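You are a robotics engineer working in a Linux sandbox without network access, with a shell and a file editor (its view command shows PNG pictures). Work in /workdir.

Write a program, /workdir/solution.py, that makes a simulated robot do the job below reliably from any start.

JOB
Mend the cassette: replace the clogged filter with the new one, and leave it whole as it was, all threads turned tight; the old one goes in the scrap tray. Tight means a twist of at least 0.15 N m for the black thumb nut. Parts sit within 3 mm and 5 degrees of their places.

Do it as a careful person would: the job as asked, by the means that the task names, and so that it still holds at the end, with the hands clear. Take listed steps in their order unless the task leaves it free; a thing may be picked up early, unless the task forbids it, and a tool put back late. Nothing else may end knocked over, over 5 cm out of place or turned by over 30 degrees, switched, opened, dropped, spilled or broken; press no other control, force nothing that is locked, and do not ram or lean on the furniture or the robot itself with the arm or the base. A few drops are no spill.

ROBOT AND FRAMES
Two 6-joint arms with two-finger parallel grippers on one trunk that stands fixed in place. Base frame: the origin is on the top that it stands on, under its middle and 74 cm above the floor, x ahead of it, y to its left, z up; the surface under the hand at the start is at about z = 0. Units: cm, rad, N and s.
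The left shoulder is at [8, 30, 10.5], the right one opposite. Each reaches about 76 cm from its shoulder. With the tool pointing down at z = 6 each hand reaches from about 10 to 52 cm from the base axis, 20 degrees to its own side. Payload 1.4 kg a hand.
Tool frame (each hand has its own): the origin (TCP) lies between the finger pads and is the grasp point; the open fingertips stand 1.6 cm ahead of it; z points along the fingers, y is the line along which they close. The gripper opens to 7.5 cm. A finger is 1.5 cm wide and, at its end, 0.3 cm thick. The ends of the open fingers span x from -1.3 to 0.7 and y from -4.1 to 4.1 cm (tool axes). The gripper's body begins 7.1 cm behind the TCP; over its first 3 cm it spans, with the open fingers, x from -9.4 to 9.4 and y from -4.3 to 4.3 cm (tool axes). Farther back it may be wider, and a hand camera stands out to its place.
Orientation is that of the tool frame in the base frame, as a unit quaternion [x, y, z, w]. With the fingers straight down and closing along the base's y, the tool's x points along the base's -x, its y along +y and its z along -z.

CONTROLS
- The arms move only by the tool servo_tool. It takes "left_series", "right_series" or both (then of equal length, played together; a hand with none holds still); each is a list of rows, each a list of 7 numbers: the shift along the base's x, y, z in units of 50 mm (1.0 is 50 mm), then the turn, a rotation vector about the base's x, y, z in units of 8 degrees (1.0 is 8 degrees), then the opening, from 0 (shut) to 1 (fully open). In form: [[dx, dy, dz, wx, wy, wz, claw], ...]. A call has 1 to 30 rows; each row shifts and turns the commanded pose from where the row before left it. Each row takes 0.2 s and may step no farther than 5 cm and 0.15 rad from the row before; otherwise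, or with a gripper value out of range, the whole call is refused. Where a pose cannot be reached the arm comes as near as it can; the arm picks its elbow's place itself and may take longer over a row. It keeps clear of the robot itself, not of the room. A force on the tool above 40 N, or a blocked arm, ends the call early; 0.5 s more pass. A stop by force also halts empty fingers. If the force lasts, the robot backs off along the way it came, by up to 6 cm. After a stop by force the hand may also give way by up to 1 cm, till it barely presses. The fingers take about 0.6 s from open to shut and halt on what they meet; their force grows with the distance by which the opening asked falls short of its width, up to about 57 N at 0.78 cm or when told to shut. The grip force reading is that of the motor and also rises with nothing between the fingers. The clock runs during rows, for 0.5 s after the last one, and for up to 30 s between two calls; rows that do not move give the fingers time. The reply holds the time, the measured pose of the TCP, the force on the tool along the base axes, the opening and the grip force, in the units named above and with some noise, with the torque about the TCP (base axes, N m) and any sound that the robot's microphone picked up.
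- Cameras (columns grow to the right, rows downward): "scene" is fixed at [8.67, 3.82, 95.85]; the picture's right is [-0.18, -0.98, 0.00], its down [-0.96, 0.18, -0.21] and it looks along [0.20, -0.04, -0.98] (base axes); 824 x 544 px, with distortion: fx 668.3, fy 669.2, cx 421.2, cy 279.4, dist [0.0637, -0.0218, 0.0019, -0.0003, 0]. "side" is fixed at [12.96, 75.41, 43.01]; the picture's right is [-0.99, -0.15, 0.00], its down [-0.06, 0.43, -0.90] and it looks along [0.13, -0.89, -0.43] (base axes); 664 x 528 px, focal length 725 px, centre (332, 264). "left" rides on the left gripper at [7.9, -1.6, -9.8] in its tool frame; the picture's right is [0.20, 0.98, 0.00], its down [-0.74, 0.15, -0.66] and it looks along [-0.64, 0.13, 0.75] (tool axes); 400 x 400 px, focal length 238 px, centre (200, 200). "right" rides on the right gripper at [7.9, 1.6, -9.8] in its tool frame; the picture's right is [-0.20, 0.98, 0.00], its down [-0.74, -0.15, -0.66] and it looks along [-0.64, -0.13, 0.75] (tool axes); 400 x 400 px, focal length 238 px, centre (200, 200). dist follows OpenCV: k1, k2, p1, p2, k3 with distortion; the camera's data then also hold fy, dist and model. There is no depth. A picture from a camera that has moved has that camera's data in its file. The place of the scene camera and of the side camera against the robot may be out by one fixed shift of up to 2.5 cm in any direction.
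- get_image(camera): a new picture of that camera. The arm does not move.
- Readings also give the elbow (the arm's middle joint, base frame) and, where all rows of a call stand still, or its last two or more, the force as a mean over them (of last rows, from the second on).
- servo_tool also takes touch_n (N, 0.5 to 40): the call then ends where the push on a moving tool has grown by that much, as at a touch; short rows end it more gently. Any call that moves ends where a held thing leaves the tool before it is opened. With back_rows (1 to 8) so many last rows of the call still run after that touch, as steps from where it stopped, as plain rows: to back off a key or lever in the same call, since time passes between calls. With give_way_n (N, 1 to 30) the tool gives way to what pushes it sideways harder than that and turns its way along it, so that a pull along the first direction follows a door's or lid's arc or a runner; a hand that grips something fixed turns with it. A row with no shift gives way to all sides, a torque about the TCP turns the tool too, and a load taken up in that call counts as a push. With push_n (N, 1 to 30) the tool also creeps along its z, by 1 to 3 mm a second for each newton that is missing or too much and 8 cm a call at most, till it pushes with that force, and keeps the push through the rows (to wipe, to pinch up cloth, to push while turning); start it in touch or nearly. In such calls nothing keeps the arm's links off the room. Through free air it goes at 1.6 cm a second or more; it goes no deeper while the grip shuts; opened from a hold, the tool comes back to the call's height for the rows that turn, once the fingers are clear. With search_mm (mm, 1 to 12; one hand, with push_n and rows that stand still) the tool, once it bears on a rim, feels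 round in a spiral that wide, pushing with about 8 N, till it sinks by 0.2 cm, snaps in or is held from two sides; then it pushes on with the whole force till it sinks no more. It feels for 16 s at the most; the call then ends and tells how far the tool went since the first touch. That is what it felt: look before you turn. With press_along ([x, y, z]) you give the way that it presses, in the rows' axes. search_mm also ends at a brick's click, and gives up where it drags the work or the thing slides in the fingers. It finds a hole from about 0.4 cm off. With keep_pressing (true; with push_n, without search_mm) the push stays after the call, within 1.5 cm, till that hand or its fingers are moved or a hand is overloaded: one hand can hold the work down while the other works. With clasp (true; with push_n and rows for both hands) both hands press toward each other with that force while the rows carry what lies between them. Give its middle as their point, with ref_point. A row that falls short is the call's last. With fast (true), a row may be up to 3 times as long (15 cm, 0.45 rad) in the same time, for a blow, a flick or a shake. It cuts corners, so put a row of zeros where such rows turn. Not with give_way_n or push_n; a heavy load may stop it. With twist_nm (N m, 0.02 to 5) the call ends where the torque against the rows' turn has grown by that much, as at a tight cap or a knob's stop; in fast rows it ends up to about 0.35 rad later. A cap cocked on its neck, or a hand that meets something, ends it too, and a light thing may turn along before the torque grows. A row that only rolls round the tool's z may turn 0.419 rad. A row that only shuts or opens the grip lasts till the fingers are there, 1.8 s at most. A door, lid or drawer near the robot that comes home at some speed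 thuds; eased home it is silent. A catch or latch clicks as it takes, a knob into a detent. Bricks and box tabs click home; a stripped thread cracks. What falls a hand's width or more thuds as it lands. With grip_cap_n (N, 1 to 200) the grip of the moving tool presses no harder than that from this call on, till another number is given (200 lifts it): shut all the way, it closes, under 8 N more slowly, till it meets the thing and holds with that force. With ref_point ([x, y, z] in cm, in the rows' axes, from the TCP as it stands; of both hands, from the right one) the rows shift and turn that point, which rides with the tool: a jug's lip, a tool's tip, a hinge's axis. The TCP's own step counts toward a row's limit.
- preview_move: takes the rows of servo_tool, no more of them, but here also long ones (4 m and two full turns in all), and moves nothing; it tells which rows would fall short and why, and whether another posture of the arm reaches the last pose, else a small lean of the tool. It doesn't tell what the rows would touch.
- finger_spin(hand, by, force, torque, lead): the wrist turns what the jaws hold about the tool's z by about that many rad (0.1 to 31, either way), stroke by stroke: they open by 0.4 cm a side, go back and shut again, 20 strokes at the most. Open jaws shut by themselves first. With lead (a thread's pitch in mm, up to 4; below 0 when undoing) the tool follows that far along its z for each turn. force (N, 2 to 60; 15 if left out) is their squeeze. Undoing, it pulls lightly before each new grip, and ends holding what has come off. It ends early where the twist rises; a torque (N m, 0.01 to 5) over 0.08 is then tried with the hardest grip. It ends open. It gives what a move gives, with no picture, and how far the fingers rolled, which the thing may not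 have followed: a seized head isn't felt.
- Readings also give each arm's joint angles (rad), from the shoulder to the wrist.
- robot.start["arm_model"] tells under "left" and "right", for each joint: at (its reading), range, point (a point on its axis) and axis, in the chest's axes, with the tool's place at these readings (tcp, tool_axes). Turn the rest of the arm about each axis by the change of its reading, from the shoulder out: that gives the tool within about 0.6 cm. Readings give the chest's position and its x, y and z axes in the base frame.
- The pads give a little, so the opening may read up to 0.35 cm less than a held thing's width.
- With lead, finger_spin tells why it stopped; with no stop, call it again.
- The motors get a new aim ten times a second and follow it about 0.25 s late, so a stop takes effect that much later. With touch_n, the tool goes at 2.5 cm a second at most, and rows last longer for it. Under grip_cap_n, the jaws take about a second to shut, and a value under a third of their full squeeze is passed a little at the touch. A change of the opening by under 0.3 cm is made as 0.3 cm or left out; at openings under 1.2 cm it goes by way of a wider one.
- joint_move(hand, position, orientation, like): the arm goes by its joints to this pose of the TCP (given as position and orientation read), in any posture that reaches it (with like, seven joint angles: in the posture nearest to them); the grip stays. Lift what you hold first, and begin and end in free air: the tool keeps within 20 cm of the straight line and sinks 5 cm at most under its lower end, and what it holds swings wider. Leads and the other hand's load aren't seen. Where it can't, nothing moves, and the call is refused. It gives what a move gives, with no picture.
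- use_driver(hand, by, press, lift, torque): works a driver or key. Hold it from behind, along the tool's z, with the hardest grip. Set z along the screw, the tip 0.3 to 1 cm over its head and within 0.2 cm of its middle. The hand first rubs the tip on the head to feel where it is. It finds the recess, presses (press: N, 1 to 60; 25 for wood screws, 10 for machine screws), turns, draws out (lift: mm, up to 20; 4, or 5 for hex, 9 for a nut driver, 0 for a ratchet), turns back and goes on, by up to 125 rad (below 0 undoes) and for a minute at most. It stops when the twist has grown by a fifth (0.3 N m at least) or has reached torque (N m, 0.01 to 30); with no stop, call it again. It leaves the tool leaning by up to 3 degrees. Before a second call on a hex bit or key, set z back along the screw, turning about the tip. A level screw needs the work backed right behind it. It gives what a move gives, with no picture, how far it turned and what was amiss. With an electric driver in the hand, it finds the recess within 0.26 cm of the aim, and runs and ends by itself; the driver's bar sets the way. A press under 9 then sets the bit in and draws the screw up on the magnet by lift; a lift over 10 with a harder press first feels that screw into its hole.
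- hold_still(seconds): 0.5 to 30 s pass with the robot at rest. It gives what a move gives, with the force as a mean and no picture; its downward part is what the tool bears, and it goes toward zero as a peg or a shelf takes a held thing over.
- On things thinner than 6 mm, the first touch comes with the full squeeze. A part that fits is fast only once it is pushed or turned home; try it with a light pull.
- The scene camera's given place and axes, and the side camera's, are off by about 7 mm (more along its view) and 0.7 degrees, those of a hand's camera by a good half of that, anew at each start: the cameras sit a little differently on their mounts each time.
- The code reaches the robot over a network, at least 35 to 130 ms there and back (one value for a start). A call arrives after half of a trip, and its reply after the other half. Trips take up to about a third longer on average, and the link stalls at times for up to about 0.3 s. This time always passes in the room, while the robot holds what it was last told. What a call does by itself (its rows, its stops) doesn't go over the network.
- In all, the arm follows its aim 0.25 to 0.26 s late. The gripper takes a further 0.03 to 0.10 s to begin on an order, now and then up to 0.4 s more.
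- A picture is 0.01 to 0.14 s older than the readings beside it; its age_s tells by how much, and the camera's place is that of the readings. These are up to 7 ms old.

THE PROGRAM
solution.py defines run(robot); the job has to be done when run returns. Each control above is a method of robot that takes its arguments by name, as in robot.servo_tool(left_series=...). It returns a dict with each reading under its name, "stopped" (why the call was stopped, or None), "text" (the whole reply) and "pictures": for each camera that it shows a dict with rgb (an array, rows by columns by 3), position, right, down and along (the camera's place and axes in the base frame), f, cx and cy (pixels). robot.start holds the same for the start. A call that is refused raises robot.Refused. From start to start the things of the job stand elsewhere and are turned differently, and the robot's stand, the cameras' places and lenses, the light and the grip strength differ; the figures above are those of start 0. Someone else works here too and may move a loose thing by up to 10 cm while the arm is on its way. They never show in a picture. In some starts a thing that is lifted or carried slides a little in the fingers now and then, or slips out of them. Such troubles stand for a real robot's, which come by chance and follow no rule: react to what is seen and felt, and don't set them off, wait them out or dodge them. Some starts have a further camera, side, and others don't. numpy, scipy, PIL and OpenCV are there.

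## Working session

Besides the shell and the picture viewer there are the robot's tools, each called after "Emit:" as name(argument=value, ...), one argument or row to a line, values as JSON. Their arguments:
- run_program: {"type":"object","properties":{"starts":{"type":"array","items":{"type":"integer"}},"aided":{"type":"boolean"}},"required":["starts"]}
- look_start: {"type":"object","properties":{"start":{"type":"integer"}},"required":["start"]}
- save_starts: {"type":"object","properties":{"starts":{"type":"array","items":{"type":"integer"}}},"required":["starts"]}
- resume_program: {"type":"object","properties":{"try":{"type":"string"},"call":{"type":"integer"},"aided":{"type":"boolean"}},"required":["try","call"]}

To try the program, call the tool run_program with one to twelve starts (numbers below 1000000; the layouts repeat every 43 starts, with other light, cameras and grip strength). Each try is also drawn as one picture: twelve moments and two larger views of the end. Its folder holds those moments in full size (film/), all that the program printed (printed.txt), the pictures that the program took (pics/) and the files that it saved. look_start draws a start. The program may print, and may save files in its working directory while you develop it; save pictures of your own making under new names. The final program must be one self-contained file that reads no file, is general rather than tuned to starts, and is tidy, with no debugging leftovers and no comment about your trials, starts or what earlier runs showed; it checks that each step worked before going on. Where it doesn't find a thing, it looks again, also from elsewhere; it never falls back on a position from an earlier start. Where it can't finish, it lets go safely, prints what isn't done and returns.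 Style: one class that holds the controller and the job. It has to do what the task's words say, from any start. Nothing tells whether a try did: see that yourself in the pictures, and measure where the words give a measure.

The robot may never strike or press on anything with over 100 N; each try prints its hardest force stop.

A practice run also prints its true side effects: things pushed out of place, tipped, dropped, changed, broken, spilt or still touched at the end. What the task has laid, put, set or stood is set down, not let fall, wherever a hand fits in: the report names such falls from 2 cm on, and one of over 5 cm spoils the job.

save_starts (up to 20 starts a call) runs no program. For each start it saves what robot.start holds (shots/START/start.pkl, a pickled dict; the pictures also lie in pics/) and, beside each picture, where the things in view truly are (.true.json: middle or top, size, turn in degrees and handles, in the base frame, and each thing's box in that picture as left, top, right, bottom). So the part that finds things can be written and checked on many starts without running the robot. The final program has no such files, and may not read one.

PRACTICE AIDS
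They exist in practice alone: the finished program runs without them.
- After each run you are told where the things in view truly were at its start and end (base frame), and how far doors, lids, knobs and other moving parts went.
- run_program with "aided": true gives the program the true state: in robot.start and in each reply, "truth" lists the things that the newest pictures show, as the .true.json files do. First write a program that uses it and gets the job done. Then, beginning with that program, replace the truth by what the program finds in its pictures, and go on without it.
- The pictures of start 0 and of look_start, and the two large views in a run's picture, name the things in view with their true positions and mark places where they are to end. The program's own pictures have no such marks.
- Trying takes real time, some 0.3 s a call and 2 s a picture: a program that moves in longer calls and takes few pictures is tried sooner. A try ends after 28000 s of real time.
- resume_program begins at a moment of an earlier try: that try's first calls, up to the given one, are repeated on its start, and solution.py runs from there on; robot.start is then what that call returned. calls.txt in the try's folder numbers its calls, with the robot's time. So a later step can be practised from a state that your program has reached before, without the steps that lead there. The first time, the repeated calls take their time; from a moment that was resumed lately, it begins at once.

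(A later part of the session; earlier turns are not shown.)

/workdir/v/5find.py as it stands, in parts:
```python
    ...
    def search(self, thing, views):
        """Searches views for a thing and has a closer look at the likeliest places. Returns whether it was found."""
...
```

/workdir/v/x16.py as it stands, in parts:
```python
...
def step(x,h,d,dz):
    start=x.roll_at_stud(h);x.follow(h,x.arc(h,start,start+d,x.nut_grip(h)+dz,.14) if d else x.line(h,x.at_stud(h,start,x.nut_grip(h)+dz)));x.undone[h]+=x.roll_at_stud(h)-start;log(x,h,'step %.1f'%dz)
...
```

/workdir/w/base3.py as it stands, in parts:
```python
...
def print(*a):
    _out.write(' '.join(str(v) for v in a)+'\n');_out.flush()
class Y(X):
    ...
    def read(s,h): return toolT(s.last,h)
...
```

View /tmp/o.png

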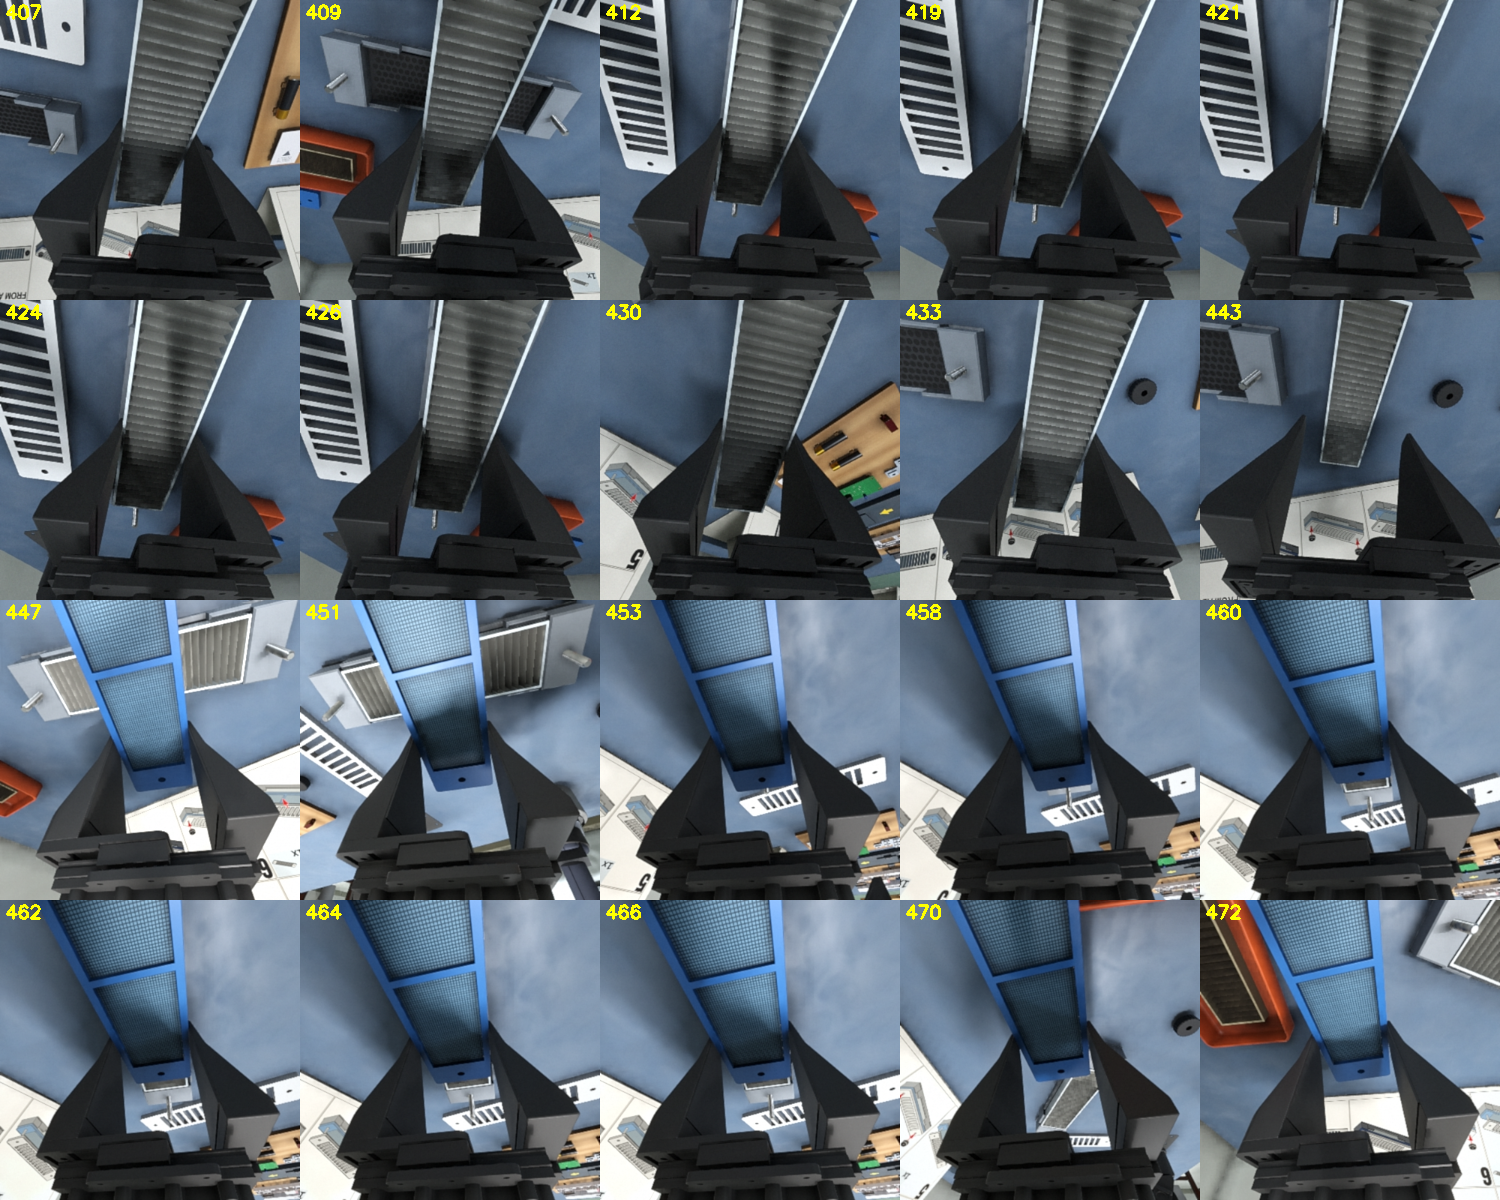

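```bash
cd /workdir/runs; python3 - <<'EOF'
import glob,re
for f in sorted(glob.glob('0[345]*_start*/dbg.txt')):
    L=open(f).read().splitlines();step='';lastslip=-99
    for i,l in enumerate(L):
        if re.match(r'[a-z_]+ ',l): step=l.split('@')[0].strip()
        if 'slipped' in l or 'drag_clear' in l: lastslip=i
        m=re.search(r'recognise view (.*) -> ([\d.]+)',l)
        if m and float(m[2])>2.8 and i>40 and i-lastslip>14 and not step.startswith(('search','find','locate')): print(f[:12],step[:28],'|',m[1],m[2])
EOF
```

```text
032_start12/ discard clogged filter | clogged filter 8.84
032_start12/ build_in new filter | new filter 3.13
032_start12/ build_in new filter | frame 3.46
032_start7/d unscrew left | grille 4.35
032_start7/d unscrew left | grille 4.15
032_start7/d unscrew left | grille 4.13
033_start16/ screw_on right | right nut 5.27
033_start18/ screw_on left | left nut 7.71
033_start39/ unscrew left | grille 3.26
033_start39/ shift_cassette [27.    1.    | grille 3.29
033_start7/d screw_on right | right nut 5.54
036_start10/ build_in new filter | frame 5.08
036_start10/ build_in new filter | frame 4.68
036_start14/ discard clogged filter | clogged filter 6.37
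036_start14/ build_in new filter | frame 4.86
036_start15/ build_in screen | screen 7.01
037_start22/ build_in new filter | new filter 5.05
037_start25/ build_in new filter | new filter 5.26
038_start66/ build_in screen | new filter 7.84
045_start86/ build_in new filter | new filter 6.98
045_start88/ build_in grille | grille 7.23
045_start90/ screw_on right | right nut 6.45
045_start96/ build_in grille | grille 8.55
045_start98/ build_in new filter | new filter 5.10
049_start100 build_in new filter | new filter 7.61
049_start111 park screen | screen 4.51
049_start111 park screen | screen 26.82
052_start126 build_in new filter | new filter 7.20
053_start127 screw_on right | right nut 7.02
053_start149 screw_on left | left nut 7.08
053_start163 build_in grille | grille 7.16
```

```bash
cd /workdir && cmp solution.py final_v1.py && echo same && wc -l solution.py && python3 -m py_compile solution.py && grep -n "open(\|truth\|pickle\|imwrite\|np.save\|np.load" solution.py; grep -n "^class \|^def \|^import\|^from" solution.py; ls runs | tail -14
```

```text
same
1706 solution.py
6:import re
7:from contextlib import suppress
8:from itertools import count, islice, product
9:from types import SimpleNamespace
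11:import cv2
12:import numpy as np
13:from scipy.ndimage import map_coordinates
43:class Trouble(Exception):
49:def rotation(vector):
53:def pose(position=(0, 0, 0), turn=(0, 0, 0)):
61:def inverse(a):
65:def apply(a, points):
69:def turn_of(a):
74:def difference(a, b):
79:def wrap(angle, period=2 * np.pi):
83:def distance(a, b):
88:def between(a, b, steps):
93:def yaw_of(a):
97:def flat(x, y, yaw, z=0.0):
101:def down(x, y, z, heading):
106:def raised(a, height):
110:def at_height(a, z):
114:def project(picture, points):
119:def corners(size):
128:def rectangle(length, width, top, bottom=None, sign=1, step=.5, margin=.5, at=(0, 0)):
139:def circle(radius, top, bottom, sign, count):
144:def shape(size, channel, contrast, *edges, floor=-255, vague=0):
191:def shade(rgb, shape):
196:def chroma(rgb):
202:def hide(mask, picture, points):
209:def find_edges(image, picture, points, tangents, outward, reach):
230:def fit_edges(image, picture, hidden, contrast, edges_at, guess, spread, reaches, start=None):
266:def outline(edges, eye):
275:def camera_on_hand(picture, hand):
296:class CassetteJob:
1705:def run(robot):
053_start163
054_start118
055_start172
055_start173
055_start174
055_start175
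055_start176
055_start177
055_start178
055_start179
055_start180
055_start181
055_start182
055_start183
```

Emit:
run_program(
  starts=[184,185,186,187,188,189,190,191,192,193,194,195],
  aided=false,
)

```text
start 184: the program ran to its end; ended at 1474 s after 714 calls; force stops 0; side effects: none; picture: runs/056_start184/film.png
truly, at the start (base frame, cm): cassette frame middle [16.0, 1.9, 2.8], turned -51.0 degrees; carbon pad middle [16.0, 1.9, 0.7], turned -51.0 degrees; new filter middle [20.3, 21.5, 0.8], turned 171.0 degrees; dust screen middle [16.0, 1.9, 3.1], turned -51.0 degrees; grille middle [16.0, 1.9, 3.9], turned -51.0 degrees; black thumb nut middle [9.7, 9.7, 5.0], turned -51.0 degrees; black thumb nut middle [22.2, -5.9, 5.0], turned -51.0 degrees; clogged filter middle [16.0, 1.9, 1.9], turned -51.0 degrees; scrap tray top [24.7, -20.2, 0.4], turned -63.0 degrees; battery lid middle [33.7, 44.2, 1.7], turned -90.0 degrees; black battery middle [26.9, 42.0, 1.5], turned -90.0 degrees; scrap tray middle [24.7, -20.2, 1.4], turned -63.0 degrees; black battery middle [26.9, 46.4, 1.5], turned -90.0 degrees; parts board middle [27.9, 49.2, 0.8], turned -90.0 degrees; filter cassette leaflet middle [56.3, 9.2, 13.3], turned -102.0 degrees; infrared window middle [20.3, 44.2, 1.4], turned -87.0 degrees
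truly, at the end (base frame, cm): cassette frame middle [16.0, 1.6, 2.8], turned -51.0 degrees; carbon pad middle [16.1, 1.5, 0.7], turned -51.0 degrees; new filter middle [16.1, 1.6, 1.9], turned 129.0 degrees; dust screen middle [16.0, 1.5, 3.1], turned -51.0 degrees; grille middle [16.0, 1.6, 3.9], turned -51.0 degrees; black thumb nut middle [9.7, 9.3, 5.0], turned -166.0 degrees; black thumb nut middle [22.3, -6.2, 5.0], turned 140.0 degrees; clogged filter middle [24.7, -20.1, 1.2], turned -153.0 degrees; scrap tray top [24.7, -20.2, 0.4], turned -63.0 degrees; black battery middle [26.9, 42.0, 1.5], turned -90.0 degrees; parts board middle [27.9, 49.2, 0.8], turned -90.0 degrees; key mat middle [21.1, 54.4, 1.2], turned -90.0 degrees; circuit board middle [30.9, 54.3, 2.1], turned -92.0 degrees; scrap tray middle [24.7, -20.2, 1.4], turned -63.0 degrees; remote control leaflet middle [53.3, 66.0, 13.3], turned -90.0 degrees; front shell middle [27.4, 78.3, 2.2], turned -89.0 degrees
Done: find the cassette, the new filter and the tray.
Done: bring the cassette between the hands.
Done: take off the left nut.
Done: take off the right nut.
Done: take off the grille.
Done: take off the screen.
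Done: put the clogged filter in the scrap tray.
Done: put in the new filter.
Done: put in the screen.
Done: put in the grille.
Done: tighten the left nut.
Done: tighten the right nut.
Done: put the cassette back in its place.

start 185: the program ran to its end; ended at 1444 s after 731 calls; force stops 0; side effects: none; picture: runs/056_start185/film.png
truly, at the start (base frame, cm): cassette frame middle [35.6, 4.2, 2.8], turned -81.0 degrees; carbon pad middle [35.6, 4.2, 0.7], turned -81.0 degrees; new filter middle [14.9, 11.4, 0.8], turned 111.0 degrees; dust screen middle [35.6, 4.2, 3.1], turned -81.0 degrees; grille middle [35.6, 4.2, 3.9], turned -81.0 degrees; black thumb nut middle [34.2, 14.1, 5.0], turned -81.0 degrees; black thumb nut middle [37.1, -5.7, 5.0], turned -81.0 degrees; clogged filter middle [35.6, 4.2, 1.9], turned -81.0 degrees; scrap tray top [36.5, -20.7, 0.4], turned -106.0 degrees; scrap tray middle [36.5, -20.7, 1.4], turned -106.0 degrees; battery lid middle [38.7, 44.2, 1.7], turned -90.0 degrees; black battery middle [31.9, 42.0, 1.5], turned -90.0 degrees; parts board middle [32.9, 49.2, 0.8], turned -90.0 degrees; circuit board middle [35.9, 54.3, 2.1], turned -92.0 degrees; key mat middle [26.1, 54.4, 1.2], turned -90.0 degrees; filter cassette leaflet middle [62.1, 5.5, 13.3], turned -94.0 degrees
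truly, at the end (base frame, cm): cassette frame middle [35.5, 3.8, 2.8], turned -83.0 degrees; carbon pad middle [35.5, 3.8, 0.7], turned -83.0 degrees; new filter middle [35.5, 3.8, 1.9], turned 97.0 degrees; dust screen middle [35.4, 3.8, 3.1], turned -82.0 degrees; grille middle [35.5, 3.8, 3.9], turned -82.0 degrees; black thumb nut middle [34.2, 13.7, 5.0], turned 161.0 degrees; black thumb nut middle [36.8, -6.1, 5.0], turned -169.0 degrees; clogged filter middle [36.5, -20.8, 1.2], turned 164.0 degrees; scrap tray top [36.5, -20.7, 0.4], turned -106.0 degrees; infrared window middle [25.3, 44.2, 1.4], turned -87.0 degrees; parts board middle [32.9, 49.2, 0.8], turned -90.0 degrees; battery lid middle [38.7, 44.2, 1.7], turned -90.0 degrees; key mat middle [26.1, 54.4, 1.2], turned -90.0 degrees; scrap tray middle [36.5, -20.7, 1.4], turned -106.0 degrees; front shell middle [32.4, 78.3, 2.2], turned -89.0 degrees; remote control leaflet middle [58.3, 66.0, 13.3], turned -90.0 degrees
Done: find the cassette, the new filter and the tray.
Done: bring the cassette between the hands.
Done: take off the left nut.
Done: take off the right nut.
Done: take off the grille.
Done: take off the screen.
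Done: put the clogged filter in the scrap tray.
Done: put in the new filter.
Done: put in the screen.
Done: put in the grille.
Done: tighten the left nut.
Done: tighten the right nut.
Done: put the cassette back in its place.

start 186: the program ran to its end; ended at 1595 s after 750 calls; force stops 0; side effects: none; picture: runs/056_start186/film.png
truly, at the start (base frame, cm): cassette frame middle [28.7, 0.7, 2.8], turned -147.0 degrees; carbon pad middle [28.7, 0.7, 0.7], turned -147.0 degrees; new filter middle [34.5, 20.7, 0.8], turned 13.0 degrees; dust screen middle [28.7, 0.7, 3.1], turned -147.0 degrees; grille middle [28.7, 0.7, 3.9], turned -147.0 degrees; black thumb nut middle [37.1, 6.1, 5.0], turned -147.0 degrees; black thumb nut middle [20.3, -4.8, 5.0], turned -147.0 degrees; clogged filter middle [28.7, 0.7, 1.9], turned -147.0 degrees; scrap tray top [31.5, -18.0, 0.4], turned -73.0 degrees; scrap tray middle [31.5, -18.0, 1.4], turned -73.0 degrees; battery lid middle [38.7, 44.2, 1.7], turned -90.0 degrees; black battery middle [31.9, 42.0, 1.5], turned -90.0 degrees; parts board middle [32.9, 49.2, 0.8], turned -90.0 degrees; key mat middle [26.1, 54.4, 1.2], turned -90.0 degrees; filter cassette leaflet middle [64.8, 2.7, 13.3], turned -95.0 degrees; remote control leaflet middle [58.3, 66.0, 13.3], turned -90.0 degrees
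truly, at the end (base frame, cm): cassette frame middle [28.8, 1.0, 2.8], turned -146.0 degrees; carbon pad middle [28.8, 0.9, 0.7], turned -146.0 degrees; new filter middle [28.8, 0.9, 1.9], turned -146.0 degrees; dust screen middle [28.8, 1.0, 3.1], turned -146.0 degrees; grille middle [28.7, 1.0, 3.9], turned -146.0 degrees; black thumb nut middle [37.1, 6.6, 5.0], turned 177.0 degrees; black thumb nut middle [20.5, -4.6, 5.0], turned 111.0 degrees; clogged filter middle [31.6, -17.9, 1.2], turned -162.0 degrees; scrap tray top [31.5, -18.0, 0.4], turned -73.0 degrees; infrared window middle [25.3, 44.2, 1.4], turned -87.0 degrees; black battery middle [31.9, 42.0, 1.5], turned -90.0 degrees; parts board middle [32.9, 49.2, 0.8], turned -90.0 degrees; scrap tray middle [31.5, -18.0, 1.4], turned -73.0 degrees; front shell middle [32.4, 78.3, 2.2], turned -89.0 degrees; remote control leaflet middle [58.3, 66.0, 13.3], turned -90.0 degrees
Done: find the cassette, the new filter and the tray.
Done: bring the cassette between the hands.
Done: take off the left nut.
Done: take off the right nut.
Done: take off the grille.
Done: take off the screen.
Done: put the clogged filter in the scrap tray.
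Done: put in the new filter.
Done: put in the screen.
Done: put in the grille.
Done: tighten the left nut.
Done: tighten the right nut.
Done: put the cassette back in its place.

start 187: the program ran to its end; ended at 1499 s after 719 calls; force stops 0; side effects: none; picture: runs/056_start187/film.png
truly, at the start (base frame, cm): cassette frame middle [30.3, -11.8, 2.8], turned -21.0 degrees; carbon pad middle [30.3, -11.8, 0.7], turned -21.0 degrees; new filter middle [21.6, 21.3, 0.8], turned 14.0 degrees; dust screen middle [30.3, -11.8, 3.1], turned -21.0 degrees; grille middle [30.3, -11.8, 3.9], turned -21.0 degrees; black thumb nut middle [21.0, -8.2, 5.0], turned -21.0 degrees; black thumb nut middle [39.6, -15.5, 5.0], turned -21.0 degrees; clogged filter middle [30.3, -11.8, 1.9], turned -21.0 degrees; scrap tray top [28.5, -32.6, 0.4], turned -83.0 degrees; battery lid middle [33.7, 34.2, 1.7], turned -90.0 degrees; scrap tray middle [28.5, -32.6, 1.4], turned -83.0 degrees; black battery middle [26.9, 32.0, 1.5], turned -90.0 degrees; black battery middle [26.9, 36.4, 1.5], turned -90.0 degrees; parts board middle [27.9, 39.2, 0.8], turned -90.0 degrees; circuit board middle [30.9, 44.3, 2.1], turned -92.0 degrees; infrared window middle [20.3, 34.2, 1.4], turned -87.0 degrees
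truly, at the end (base frame, cm): cassette frame middle [30.2, -12.1, 2.8], turned -22.0 degrees; carbon pad middle [30.2, -12.2, 0.7], turned -22.0 degrees; new filter middle [30.2, -12.2, 1.9], turned -22.0 degrees; dust screen middle [30.2, -12.1, 3.1], turned -22.0 degrees; grille middle [30.2, -12.1, 3.9], turned -22.0 degrees; black thumb nut middle [20.9, -8.4, 5.0], turned -64.0 degrees; black thumb nut middle [39.5, -15.9, 5.0], turned -115.0 degrees; clogged filter middle [28.6, -32.4, 1.2], turned -173.0 degrees; scrap tray top [28.5, -32.6, 0.4], turned -83.0 degrees; black battery middle [26.9, 36.4, 1.5], turned -90.0 degrees; parts board middle [27.9, 39.2, 0.8], turned -90.0 degrees; infrared window middle [20.3, 34.2, 1.4], turned -87.0 degrees; black battery middle [26.9, 32.0, 1.5], turned -90.0 degrees; scrap tray middle [28.5, -32.6, 1.4], turned -83.0 degrees; key mat middle [21.1, 44.4, 1.2], turned -90.0 degrees; circuit board middle [30.9, 44.3, 2.1], turned -92.0 degrees
Done: find the cassette, the new filter and the tray.
Done: bring the cassette between the hands.
Done: take off the left nut.
Done: take off the right nut.
Done: take off the grille.
Done: take off the screen.
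Done: put the clogged filter in the scrap tray.
Done: put in the new filter.
Done: put in the screen.
Done: put in the grille.
Done: tighten the left nut.
Done: tighten the right nut.
Done: put the cassette back in its place.

start 188: the program ran to its end; ended at 1426 s after 708 calls; force stops 0; side effects: none; picture: runs/056_start188/film.png
truly, at the start (base frame, cm): cassette frame middle [15.5, 4.8, 2.8], turned -99.0 degrees; carbon pad middle [15.5, 4.8, 0.7], turned -99.0 degrees; new filter middle [33.4, 2.0, 0.8], turned -90.0 degrees; dust screen middle [15.5, 4.8, 3.1], turned -99.0 degrees; grille middle [15.5, 4.8, 3.9], turned -99.0 degrees; black thumb nut middle [17.1, 14.7, 5.0], turned -99.0 degrees; black thumb nut middle [13.9, -5.0, 5.0], turned -99.0 degrees; clogged filter middle [15.5, 4.8, 1.9], turned -99.0 degrees; scrap tray top [23.4, -20.0, 0.4], turned -83.0 degrees; battery lid middle [33.7, 39.2, 1.7], turned -90.0 degrees; scrap tray middle [23.4, -20.0, 1.4], turned -83.0 degrees; parts board middle [27.9, 44.2, 0.8], turned -90.0 degrees; circuit board middle [30.9, 49.3, 2.1], turned -92.0 degrees; infrared window middle [20.3, 39.2, 1.4], turned -87.0 degrees; key mat middle [21.1, 49.4, 1.2], turned -90.0 degrees; filter cassette leaflet middle [56.6, -0.7, 13.3], turned -105.0 degrees
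truly, at the end (base frame, cm): cassette frame middle [15.4, 4.8, 2.8], turned -99.0 degrees; carbon pad middle [15.4, 4.9, 0.7], turned -99.0 degrees; new filter middle [15.4, 4.9, 1.9], turned -99.0 degrees; dust screen middle [15.4, 4.8, 3.1], turned -99.0 degrees; grille middle [15.4, 4.8, 3.9], turned -99.0 degrees; black thumb nut middle [17.0, 14.7, 5.0], turned 151.0 degrees; black thumb nut middle [13.8, -5.0, 5.0], turned 151.0 degrees; clogged filter middle [23.4, -20.1, 1.2], turned -173.0 degrees; scrap tray top [23.4, -20.0, 0.4], turned -83.0 degrees; black battery middle [26.9, 37.0, 1.5], turned -90.0 degrees; black battery middle [26.9, 41.4, 1.5], turned -90.0 degrees; battery lid middle [33.7, 39.2, 1.7], turned -90.0 degrees; parts board middle [27.9, 44.2, 0.8], turned -90.0 degrees; circuit board middle [30.9, 49.3, 2.1], turned -92.0 degrees; scrap tray middle [23.4, -20.0, 1.4], turned -83.0 degrees; remote control leaflet middle [53.3, 61.0, 13.3], turned -90.0 degrees
Done: find the cassette, the new filter and the tray.
Done: bring the cassette between the hands.
Done: take off the left nut.
Done: take off the right nut.
Done: take off the grille.
Done: take off the screen.
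Done: put the clogged filter in the scrap tray.
Done: put in the new filter.
Done: put in the screen.
Done: put in the grille.
Done: tighten the left nut.
Done: tighten the right nut.
Done: put the cassette back in its place.

start 189: the program ran to its end; ended at 1574 s after 802 calls; force stops 0; side effects: none; picture: runs/056_start189/film.png
truly, at the start (base frame, cm): cassette frame middle [19.3, -5.8, 2.8], turned -97.0 degrees; carbon pad middle [19.3, -5.8, 0.7], turned -97.0 degrees; new filter middle [31.1, 16.4, 0.8], turned 43.0 degrees; dust screen middle [19.3, -5.8, 3.1], turned -97.0 degrees; grille middle [19.3, -5.8, 3.9], turned -97.0 degrees; black thumb nut middle [20.4, 4.1, 5.0], turned -97.0 degrees; black thumb nut middle [18.1, -15.7, 5.0], turned -97.0 degrees; clogged filter middle [19.3, -5.8, 1.9], turned -97.0 degrees; scrap tray top [37.2, -13.4, 0.4], turned 89.0 degrees; battery lid middle [38.7, 34.2, 1.7], turned -90.0 degrees; black battery middle [31.9, 32.0, 1.5], turned -90.0 degrees; black battery middle [31.9, 36.4, 1.5], turned -90.0 degrees; parts board middle [32.9, 39.2, 0.8], turned -90.0 degrees; circuit board middle [35.9, 44.3, 2.1], turned -92.0 degrees; infrared window middle [25.3, 34.2, 1.4], turned -87.0 degrees; scrap tray middle [37.2, -13.4, 1.4], turned 89.0 degrees
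truly, at the end (base frame, cm): cassette frame middle [19.2, -5.6, 2.8], turned -98.0 degrees; carbon pad middle [19.2, -5.6, 0.7], turned -98.0 degrees; new filter middle [19.2, -5.6, 1.9], turned -98.0 degrees; dust screen middle [19.2, -5.6, 3.1], turned -98.0 degrees; grille middle [19.2, -5.6, 3.9], turned -98.0 degrees; black thumb nut middle [20.6, 4.3, 5.0], turned 156.0 degrees; black thumb nut middle [17.8, -15.5, 5.0], turned 104.0 degrees; clogged filter middle [37.5, -13.4, 1.2], turned 178.0 degrees; scrap tray top [37.2, -13.4, 0.4], turned 89.0 degrees; infrared window middle [25.3, 34.2, 1.4], turned -87.0 degrees; black battery middle [31.9, 36.4, 1.5], turned -90.0 degrees; key mat middle [26.1, 44.4, 1.2], turned -90.0 degrees; parts board middle [32.9, 39.2, 0.8], turned -90.0 degrees; black battery middle [31.9, 32.0, 1.5], turned -90.0 degrees; circuit board middle [35.9, 44.3, 2.1], turned -92.0 degrees; battery lid middle [38.7, 34.2, 1.7], turned -90.0 degrees
Done: find the cassette, the new filter and the tray.
Done: bring the cassette between the hands.
Done: take off the left nut.
Done: take off the right nut.
Done: take off the grille.
Done: take off the screen.
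Done: put the clogged filter in the scrap tray.
Done: put in the new filter.
Done: put in the screen.
Done: put in the grille.
Done: tighten the left nut.
Done: tighten the right nut.
Done: put the cassette back in its place.

start 190: the program ran to its end; ended at 1411 s after 720 calls; force stops 0; side effects: none; picture: runs/056_start190/film.png
truly, at the start (base frame, cm): cassette frame middle [27.7, -1.0, 2.8], turned -69.0 degrees; carbon pad middle [27.7, -1.0, 0.7], turned -69.0 degrees; new filter middle [15.8, 23.7, 0.8], turned -85.0 degrees; dust screen middle [27.7, -1.0, 3.1], turned -69.0 degrees; grille middle [27.7, -1.0, 3.9], turned -69.0 degrees; black thumb nut middle [24.1, 8.3, 5.0], turned -69.0 degrees; black thumb nut middle [31.4, -10.3, 5.0], turned -69.0 degrees; clogged filter middle [27.7, -1.0, 1.9], turned -69.0 degrees; scrap tray top [28.5, -20.7, 0.4], turned -94.0 degrees; battery lid middle [28.7, 39.2, 1.7], turned -90.0 degrees; scrap tray middle [28.5, -20.7, 1.4], turned -94.0 degrees; black battery middle [21.9, 37.0, 1.5], turned -90.0 degrees; black battery middle [21.9, 41.4, 1.5], turned -90.0 degrees; parts board middle [22.9, 44.2, 0.8], turned -90.0 degrees; filter cassette leaflet middle [54.0, 8.1, 13.3], turned -89.0 degrees; circuit board middle [25.9, 49.3, 2.1], turned -92.0 degrees
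truly, at the end (base frame, cm): cassette frame middle [27.6, -1.1, 2.8], turned -70.0 degrees; carbon pad middle [27.6, -1.1, 0.7], turned -70.0 degrees; new filter middle [27.6, -1.1, 1.9], turned -70.0 degrees; dust screen middle [27.5, -1.1, 3.1], turned -70.0 degrees; grille middle [27.5, -1.1, 3.9], turned -70.0 degrees; black thumb nut middle [24.2, 8.3, 5.0], turned -144.0 degrees; black thumb nut middle [30.9, -10.5, 5.0], turned -141.0 degrees; clogged filter middle [28.3, -20.7, 1.2], turned 176.0 degrees; scrap tray top [28.5, -20.7, 0.4], turned -94.0 degrees; battery lid middle [28.7, 39.2, 1.7], turned -90.0 degrees; black battery middle [21.9, 37.0, 1.5], turned -90.0 degrees; black battery middle [21.9, 41.4, 1.5], turned -90.0 degrees; parts board middle [22.9, 44.2, 0.8], turned -90.0 degrees; infrared window middle [15.3, 39.2, 1.4], turned -87.0 degrees; circuit board middle [25.9, 49.3, 2.1], turned -92.0 degrees; key mat middle [16.1, 49.4, 1.2], turned -90.0 degrees
Done: find the cassette, the new filter and the tray.
Done: bring the cassette between the hands.
Done: take off the left nut.
Done: take off the right nut.
Done: take off the grille.
Done: take off the screen.
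Done: put the clogged filter in the scrap tray.
Done: put in the new filter.
Done: put in the screen.
Done: put in the grille.
Done: tighten the left nut.
Done: tighten the right nut.
Done: put the cassette back in its place.

start 191: the program ran to its end; ended at 1487 s after 739 calls; force stops 0; side effects: none; picture: runs/056_start191/film.png
truly, at the start (base frame, cm): cassette frame middle [42.1, -11.9, 2.8], turned -68.0 degrees; carbon pad middle [42.1, -11.9, 0.7], turned -68.0 degrees; new filter middle [17.5, 11.2, 0.8], turned -55.0 degrees; dust screen middle [42.1, -11.9, 3.1], turned -68.0 degrees; grille middle [42.1, -11.9, 3.9], turned -68.0 degrees; black thumb nut middle [38.3, -2.6, 5.0], turned -68.0 degrees; black thumb nut middle [45.9, -21.1, 5.0], turned -68.0 degrees; clogged filter middle [42.1, -11.9, 1.9], turned -68.0 degrees; scrap tray top [23.6, -22.6, 0.4], turned -157.0 degrees; battery lid middle [38.7, 29.2, 1.7], turned -90.0 degrees; black battery middle [31.9, 31.4, 1.5], turned -90.0 degrees; black battery middle [31.9, 27.0, 1.5], turned -90.0 degrees; parts board middle [32.9, 34.2, 0.8], turned -90.0 degrees; circuit board middle [35.9, 39.3, 2.1], turned -92.0 degrees; infrared window middle [25.3, 29.2, 1.4], turned -87.0 degrees; scrap tray middle [23.6, -22.6, 1.4], turned -157.0 degrees
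truly, at the end (base frame, cm): cassette frame middle [41.8, -11.6, 2.8], turned -68.0 degrees; carbon pad middle [41.8, -11.6, 0.7], turned -68.0 degrees; new filter middle [41.8, -11.6, 1.9], turned -68.0 degrees; dust screen middle [41.8, -11.6, 3.1], turned -68.0 degrees; grille middle [41.8, -11.6, 3.9], turned -68.0 degrees; black thumb nut middle [38.0, -2.4, 5.0], turned -150.0 degrees; black thumb nut middle [45.6, -20.9, 5.0], turned -177.0 degrees; clogged filter middle [23.3, -22.7, 1.2], turned -66.0 degrees; scrap tray top [23.6, -22.6, 0.4], turned -157.0 degrees; key mat middle [26.1, 39.4, 1.2], turned -90.0 degrees; black battery middle [31.9, 31.4, 1.5], turned -90.0 degrees; infrared window middle [25.3, 29.2, 1.4], turned -87.0 degrees; parts board middle [32.9, 34.2, 0.8], turned -90.0 degrees; circuit board middle [35.9, 39.3, 2.1], turned -92.0 degrees; black battery middle [31.9, 27.0, 1.5], turned -90.0 degrees; battery lid middle [38.7, 29.2, 1.7], turned -90.0 degrees
Done: find the cassette, the new filter and the tray.
Done: bring the cassette between the hands.
Done: take off the left nut.
Done: take off the right nut.
Done: take off the grille.
Done: take off the screen.
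Done: put the clogged filter in the scrap tray.
Done: put in the new filter.
Done: put in the screen.
Done: put in the grille.
Done: tighten the left nut.
Done: tighten the right nut.
Done: put the cassette back in its place.

start 192: the program ran to its end; ended at 1545 s after 790 calls; force stops 0; side effects: none; picture: runs/056_start192/film.png
truly, at the start (base frame, cm): cassette frame middle [19.0, -6.4, 2.8], turned -103.0 degrees; carbon pad middle [19.0, -6.4, 0.7], turned -103.0 degrees; new filter middle [30.6, 16.5, 0.8], turned 171.0 degrees; dust screen middle [19.0, -6.4, 3.1], turned -103.0 degrees; grille middle [19.0, -6.4, 3.9], turned -103.0 degrees; black thumb nut middle [21.3, 3.4, 5.0], turned -103.0 degrees; black thumb nut middle [16.7, -16.1, 5.0], turned -103.0 degrees; clogged filter middle [19.0, -6.4, 1.9], turned -103.0 degrees; scrap tray top [28.7, -31.7, 0.4], turned -120.0 degrees; battery lid middle [33.7, 34.2, 1.7], turned -90.0 degrees; scrap tray middle [28.7, -31.7, 1.4], turned -120.0 degrees; black battery middle [26.9, 32.0, 1.5], turned -90.0 degrees; black battery middle [26.9, 36.4, 1.5], turned -90.0 degrees; parts board middle [27.9, 39.2, 0.8], turned -90.0 degrees; circuit board middle [30.9, 44.3, 2.1], turned -92.0 degrees; infrared window middle [20.3, 34.2, 1.4], turned -87.0 degrees
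truly, at the end (base frame, cm): cassette frame middle [18.8, -6.4, 2.8], turned -103.0 degrees; carbon pad middle [18.8, -6.4, 0.7], turned -103.0 degrees; new filter middle [18.8, -6.5, 1.9], turned 77.0 degrees; dust screen middle [18.8, -6.4, 3.1], turned -103.0 degrees; grille middle [18.7, -6.5, 3.9], turned -103.0 degrees; black thumb nut middle [21.1, 3.3, 5.0], turned 132.0 degrees; black thumb nut middle [16.5, -16.2, 5.0], turned 131.0 degrees; clogged filter middle [28.8, -31.6, 1.2], turned 150.0 degrees; scrap tray top [28.7, -31.7, 0.4], turned -120.0 degrees; black battery middle [26.9, 36.4, 1.5], turned -90.0 degrees; infrared window middle [20.3, 34.2, 1.4], turned -87.0 degrees; parts board middle [27.9, 39.2, 0.8], turned -90.0 degrees; black battery middle [26.9, 32.0, 1.5], turned -90.0 degrees; key mat middle [21.1, 44.4, 1.2], turned -90.0 degrees; scrap tray middle [28.7, -31.7, 1.4], turned -120.0 degrees; circuit board middle [30.9, 44.3, 2.1], turned -92.0 degrees
Done: find the cassette, the new filter and the tray.
Done: bring the cassette between the hands.
Done: take off the left nut.
Done: take off the right nut.
Done: take off the grille.
Done: take off the screen.
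Done: put the clogged filter in the scrap tray.
Done: put in the new filter.
Done: put in the screen.
Done: put in the grille.
Done: tighten the left nut.
Done: tighten the right nut.
Done: put the cassette back in its place.

start 193: the program ran to its end; ended at 1560 s after 757 calls; force stops 0; side effects: none; picture: runs/056_start193/film.png
truly, at the start (base frame, cm): cassette frame middle [23.6, 14.6, 2.8], turned -45.0 degrees; new filter middle [27.7, 31.5, 0.8], turned -17.0 degrees; dust screen middle [23.6, 14.6, 3.1], turned -45.0 degrees; grille middle [23.6, 14.6, 3.9], turned -45.0 degrees; black thumb nut middle [16.5, 21.7, 5.0], turned -45.0 degrees; black thumb nut middle [30.6, 7.5, 5.0], turned -45.0 degrees; clogged filter middle [23.6, 14.6, 1.9], turned -45.0 degrees; scrap tray top [28.9, -10.1, 0.4], turned -89.0 degrees; black battery middle [31.9, 42.0, 1.5], turned -90.0 degrees; battery lid middle [38.7, 44.2, 1.7], turned -90.0 degrees; black battery middle [31.9, 46.4, 1.5], turned -90.0 degrees; infrared window middle [25.3, 44.2, 1.4], turned -87.0 degrees; parts board middle [32.9, 49.2, 0.8], turned -90.0 degrees; scrap tray middle [28.9, -10.1, 1.4], turned -89.0 degrees; circuit board middle [35.9, 54.3, 2.1], turned -92.0 degrees; filter cassette leaflet middle [58.3, 5.6, 13.3], turned -81.0 degrees
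truly, at the end (base frame, cm): cassette frame middle [23.7, 14.2, 2.8], turned -45.0 degrees; new filter middle [23.7, 14.2, 1.9], turned -45.0 degrees; dust screen middle [23.7, 14.1, 3.1], turned -46.0 degrees; grille middle [23.7, 14.1, 3.9], turned -46.0 degrees; black thumb nut middle [16.7, 21.3, 5.0], turned -64.0 degrees; black thumb nut middle [30.7, 7.1, 5.0], turned -163.0 degrees; clogged filter middle [28.8, -10.1, 1.2], turned -179.0 degrees; scrap tray top [28.9, -10.1, 0.4], turned -89.0 degrees; infrared window middle [25.3, 44.2, 1.4], turned -87.0 degrees; black battery middle [31.9, 42.0, 1.5], turned -90.0 degrees; black battery middle [31.9, 46.4, 1.5], turned -90.0 degrees; parts board middle [32.9, 49.2, 0.8], turned -90.0 degrees; battery lid middle [38.7, 44.2, 1.7], turned -90.0 degrees; key mat middle [26.1, 54.4, 1.2], turned -90.0 degrees; circuit board middle [35.9, 54.3, 2.1], turned -92.0 degrees; scrap tray middle [28.9, -10.1, 1.4], turned -89.0 degrees
Done: find the cassette, the new filter and the tray.
Done: bring the cassette between the hands.
Done: take off the left nut.
Done: take off the right nut.
Done: take off the grille.
Done: take off the screen.
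Done: put the clogged filter in the scrap tray.
Done: put in the new filter.
Done: put in the screen.
Done: put in the grille.
Done: tighten the left nut.
Done: tighten the right nut.
Done: put the cassette back in its place.

start 194: the program ran to its end; ended at 1416 s after 707 calls; force stops 0; side effects: none; picture: runs/056_start194/film.png
truly, at the start (base frame, cm): cassette frame middle [31.6, -6.1, 2.8], turned -17.0 degrees; carbon pad middle [31.6, -6.1, 0.7], turned -17.0 degrees; new filter middle [38.2, 11.6, 0.8], turned -54.0 degrees; dust screen middle [31.6, -6.1, 3.1], turned -17.0 degrees; grille middle [31.6, -6.1, 3.9], turned -17.0 degrees; black thumb nut middle [22.0, -3.2, 5.0], turned -17.0 degrees; black thumb nut middle [41.1, -9.0, 5.0], turned -17.0 degrees; clogged filter middle [31.6, -6.1, 1.9], turned -17.0 degrees; scrap tray top [25.8, -26.0, 0.4], turned -56.0 degrees; battery lid middle [38.7, 39.2, 1.7], turned -90.0 degrees; black battery middle [31.9, 37.0, 1.5], turned -90.0 degrees; black battery middle [31.9, 41.4, 1.5], turned -90.0 degrees; scrap tray middle [25.8, -26.0, 1.4], turned -56.0 degrees; parts board middle [32.9, 44.2, 0.8], turned -90.0 degrees; infrared window middle [25.3, 39.2, 1.4], turned -87.0 degrees; circuit board middle [35.9, 49.3, 2.1], turned -92.0 degrees
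truly, at the end (base frame, cm): cassette frame middle [31.3, -6.6, 2.8], turned -19.0 degrees; carbon pad middle [31.3, -6.6, 0.7], turned -19.0 degrees; new filter middle [31.3, -6.5, 1.9], turned -19.0 degrees; dust screen middle [31.3, -6.6, 3.1], turned -19.0 degrees; grille middle [31.4, -6.6, 3.9], turned -19.0 degrees; black thumb nut middle [21.8, -3.3, 5.0], turned -45.0 degrees; black thumb nut middle [40.8, -9.8, 5.0], turned -84.0 degrees; clogged filter middle [26.0, -25.8, 1.2], turned -147.0 degrees; scrap tray top [25.8, -26.0, 0.4], turned -56.0 degrees; infrared window middle [25.3, 39.2, 1.4], turned -87.0 degrees; black battery middle [31.9, 37.0, 1.5], turned -90.0 degrees; black battery middle [31.9, 41.4, 1.5], turned -90.0 degrees; key mat middle [26.1, 49.4, 1.2], turned -90.0 degrees; parts board middle [32.9, 44.2, 0.8], turned -90.0 degrees; scrap tray middle [25.8, -26.0, 1.4], turned -56.0 degrees; battery lid middle [38.7, 39.2, 1.7], turned -90.0 degrees
Done: find the cassette, the new filter and the tray.
Done: bring the cassette between the hands.
Done: take off the left nut.
Done: take off the right nut.
Done: take off the grille.
Done: take off the screen.
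Done: put the clogged filter in the scrap tray.
Done: put in the new filter.
Done: put in the screen.
Done: put in the grille.
Done: tighten the left nut.
Done: tighten the right nut.
Done: put the cassette back in its place.

start 195: the program ran to its end; ended at 1562 s after 797 calls; force stops 0; side effects: none; picture: runs/056_start195/film.png
truly, at the start (base frame, cm): cassette frame middle [27.7, -28.3, 2.8], turned -85.0 degrees; carbon pad middle [27.7, -28.3, 0.7], turned -85.0 degrees; new filter middle [13.2, -10.9, 0.8], turned 146.0 degrees; dust screen middle [27.7, -28.3, 3.1], turned -85.0 degrees; grille middle [27.7, -28.3, 3.9], turned -85.0 degrees; black thumb nut middle [26.9, -18.4, 5.0], turned -85.0 degrees; black thumb nut middle [28.6, -38.3, 5.0], turned -85.0 degrees; clogged filter middle [27.7, -28.3, 1.9], turned -85.0 degrees; scrap tray top [34.5, -57.5, 0.4], turned -118.0 degrees; circuit board middle [35.9, 19.3, 2.1], turned -92.0 degrees; remote control leaflet middle [58.3, 31.0, 13.3], turned -90.0 degrees; front shell middle [32.4, 43.3, 2.2], turned -89.0 degrees; parts board middle [32.9, 14.2, 0.8], turned -90.0 degrees; key mat middle [26.1, 19.4, 1.2], turned -90.0 degrees; filter cassette leaflet middle [61.8, -27.6, 13.3], turned -94.0 degrees; black battery middle [31.9, 11.4, 1.5], turned -90.0 degrees
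truly, at the end (base frame, cm): cassette frame middle [27.6, -28.4, 2.8], turned -85.0 degrees; carbon pad middle [27.6, -28.4, 0.7], turned -85.0 degrees; new filter middle [27.6, -28.3, 1.9], turned 95.0 degrees; dust screen middle [27.6, -28.4, 3.1], turned -85.0 degrees; grille middle [27.6, -28.4, 3.9], turned -85.0 degrees; black thumb nut middle [26.8, -18.4, 5.0], turned -173.0 degrees; black thumb nut middle [28.4, -38.3, 5.0], turned -150.0 degrees; clogged filter middle [34.6, -57.5, 1.2], turned 152.0 degrees; scrap tray top [34.5, -57.5, 0.4], turned -118.0 degrees; front shell middle [32.4, 43.3, 2.2], turned -89.0 degrees; parts board middle [32.9, 47.8, 0.8], turned -90.0 degrees; key mat middle [26.1, 19.4, 1.2], turned -90.0 degrees; display frame middle [38.4, 53.0, 1.7], turned -93.0 degrees; circuit board middle [35.9, 19.3, 2.1], turned -92.0 degrees; scrap tray middle [34.5, -57.5, 1.4], turned -118.0 degrees; parts board middle [32.9, 14.2, 0.8], turned -90.0 degrees
Done: find the cassette, the new filter and the tray.
Done: bring the cassette between the hands.
Done: take off the left nut.
Done: take off the right nut.
Done: take off the grille.
Trying again: the screen slipped out of the right hand.
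Done: take off the screen.
Done: put the clogged filter in the scrap tray.
Done: put in the new filter.
Trying again: the screen slipped out of the right hand.
Done: put in the screen.
Done: put in the grille.
Done: tighten the left nut.
Done: tighten the right nut.
Done: put the cassette back in its place.
```

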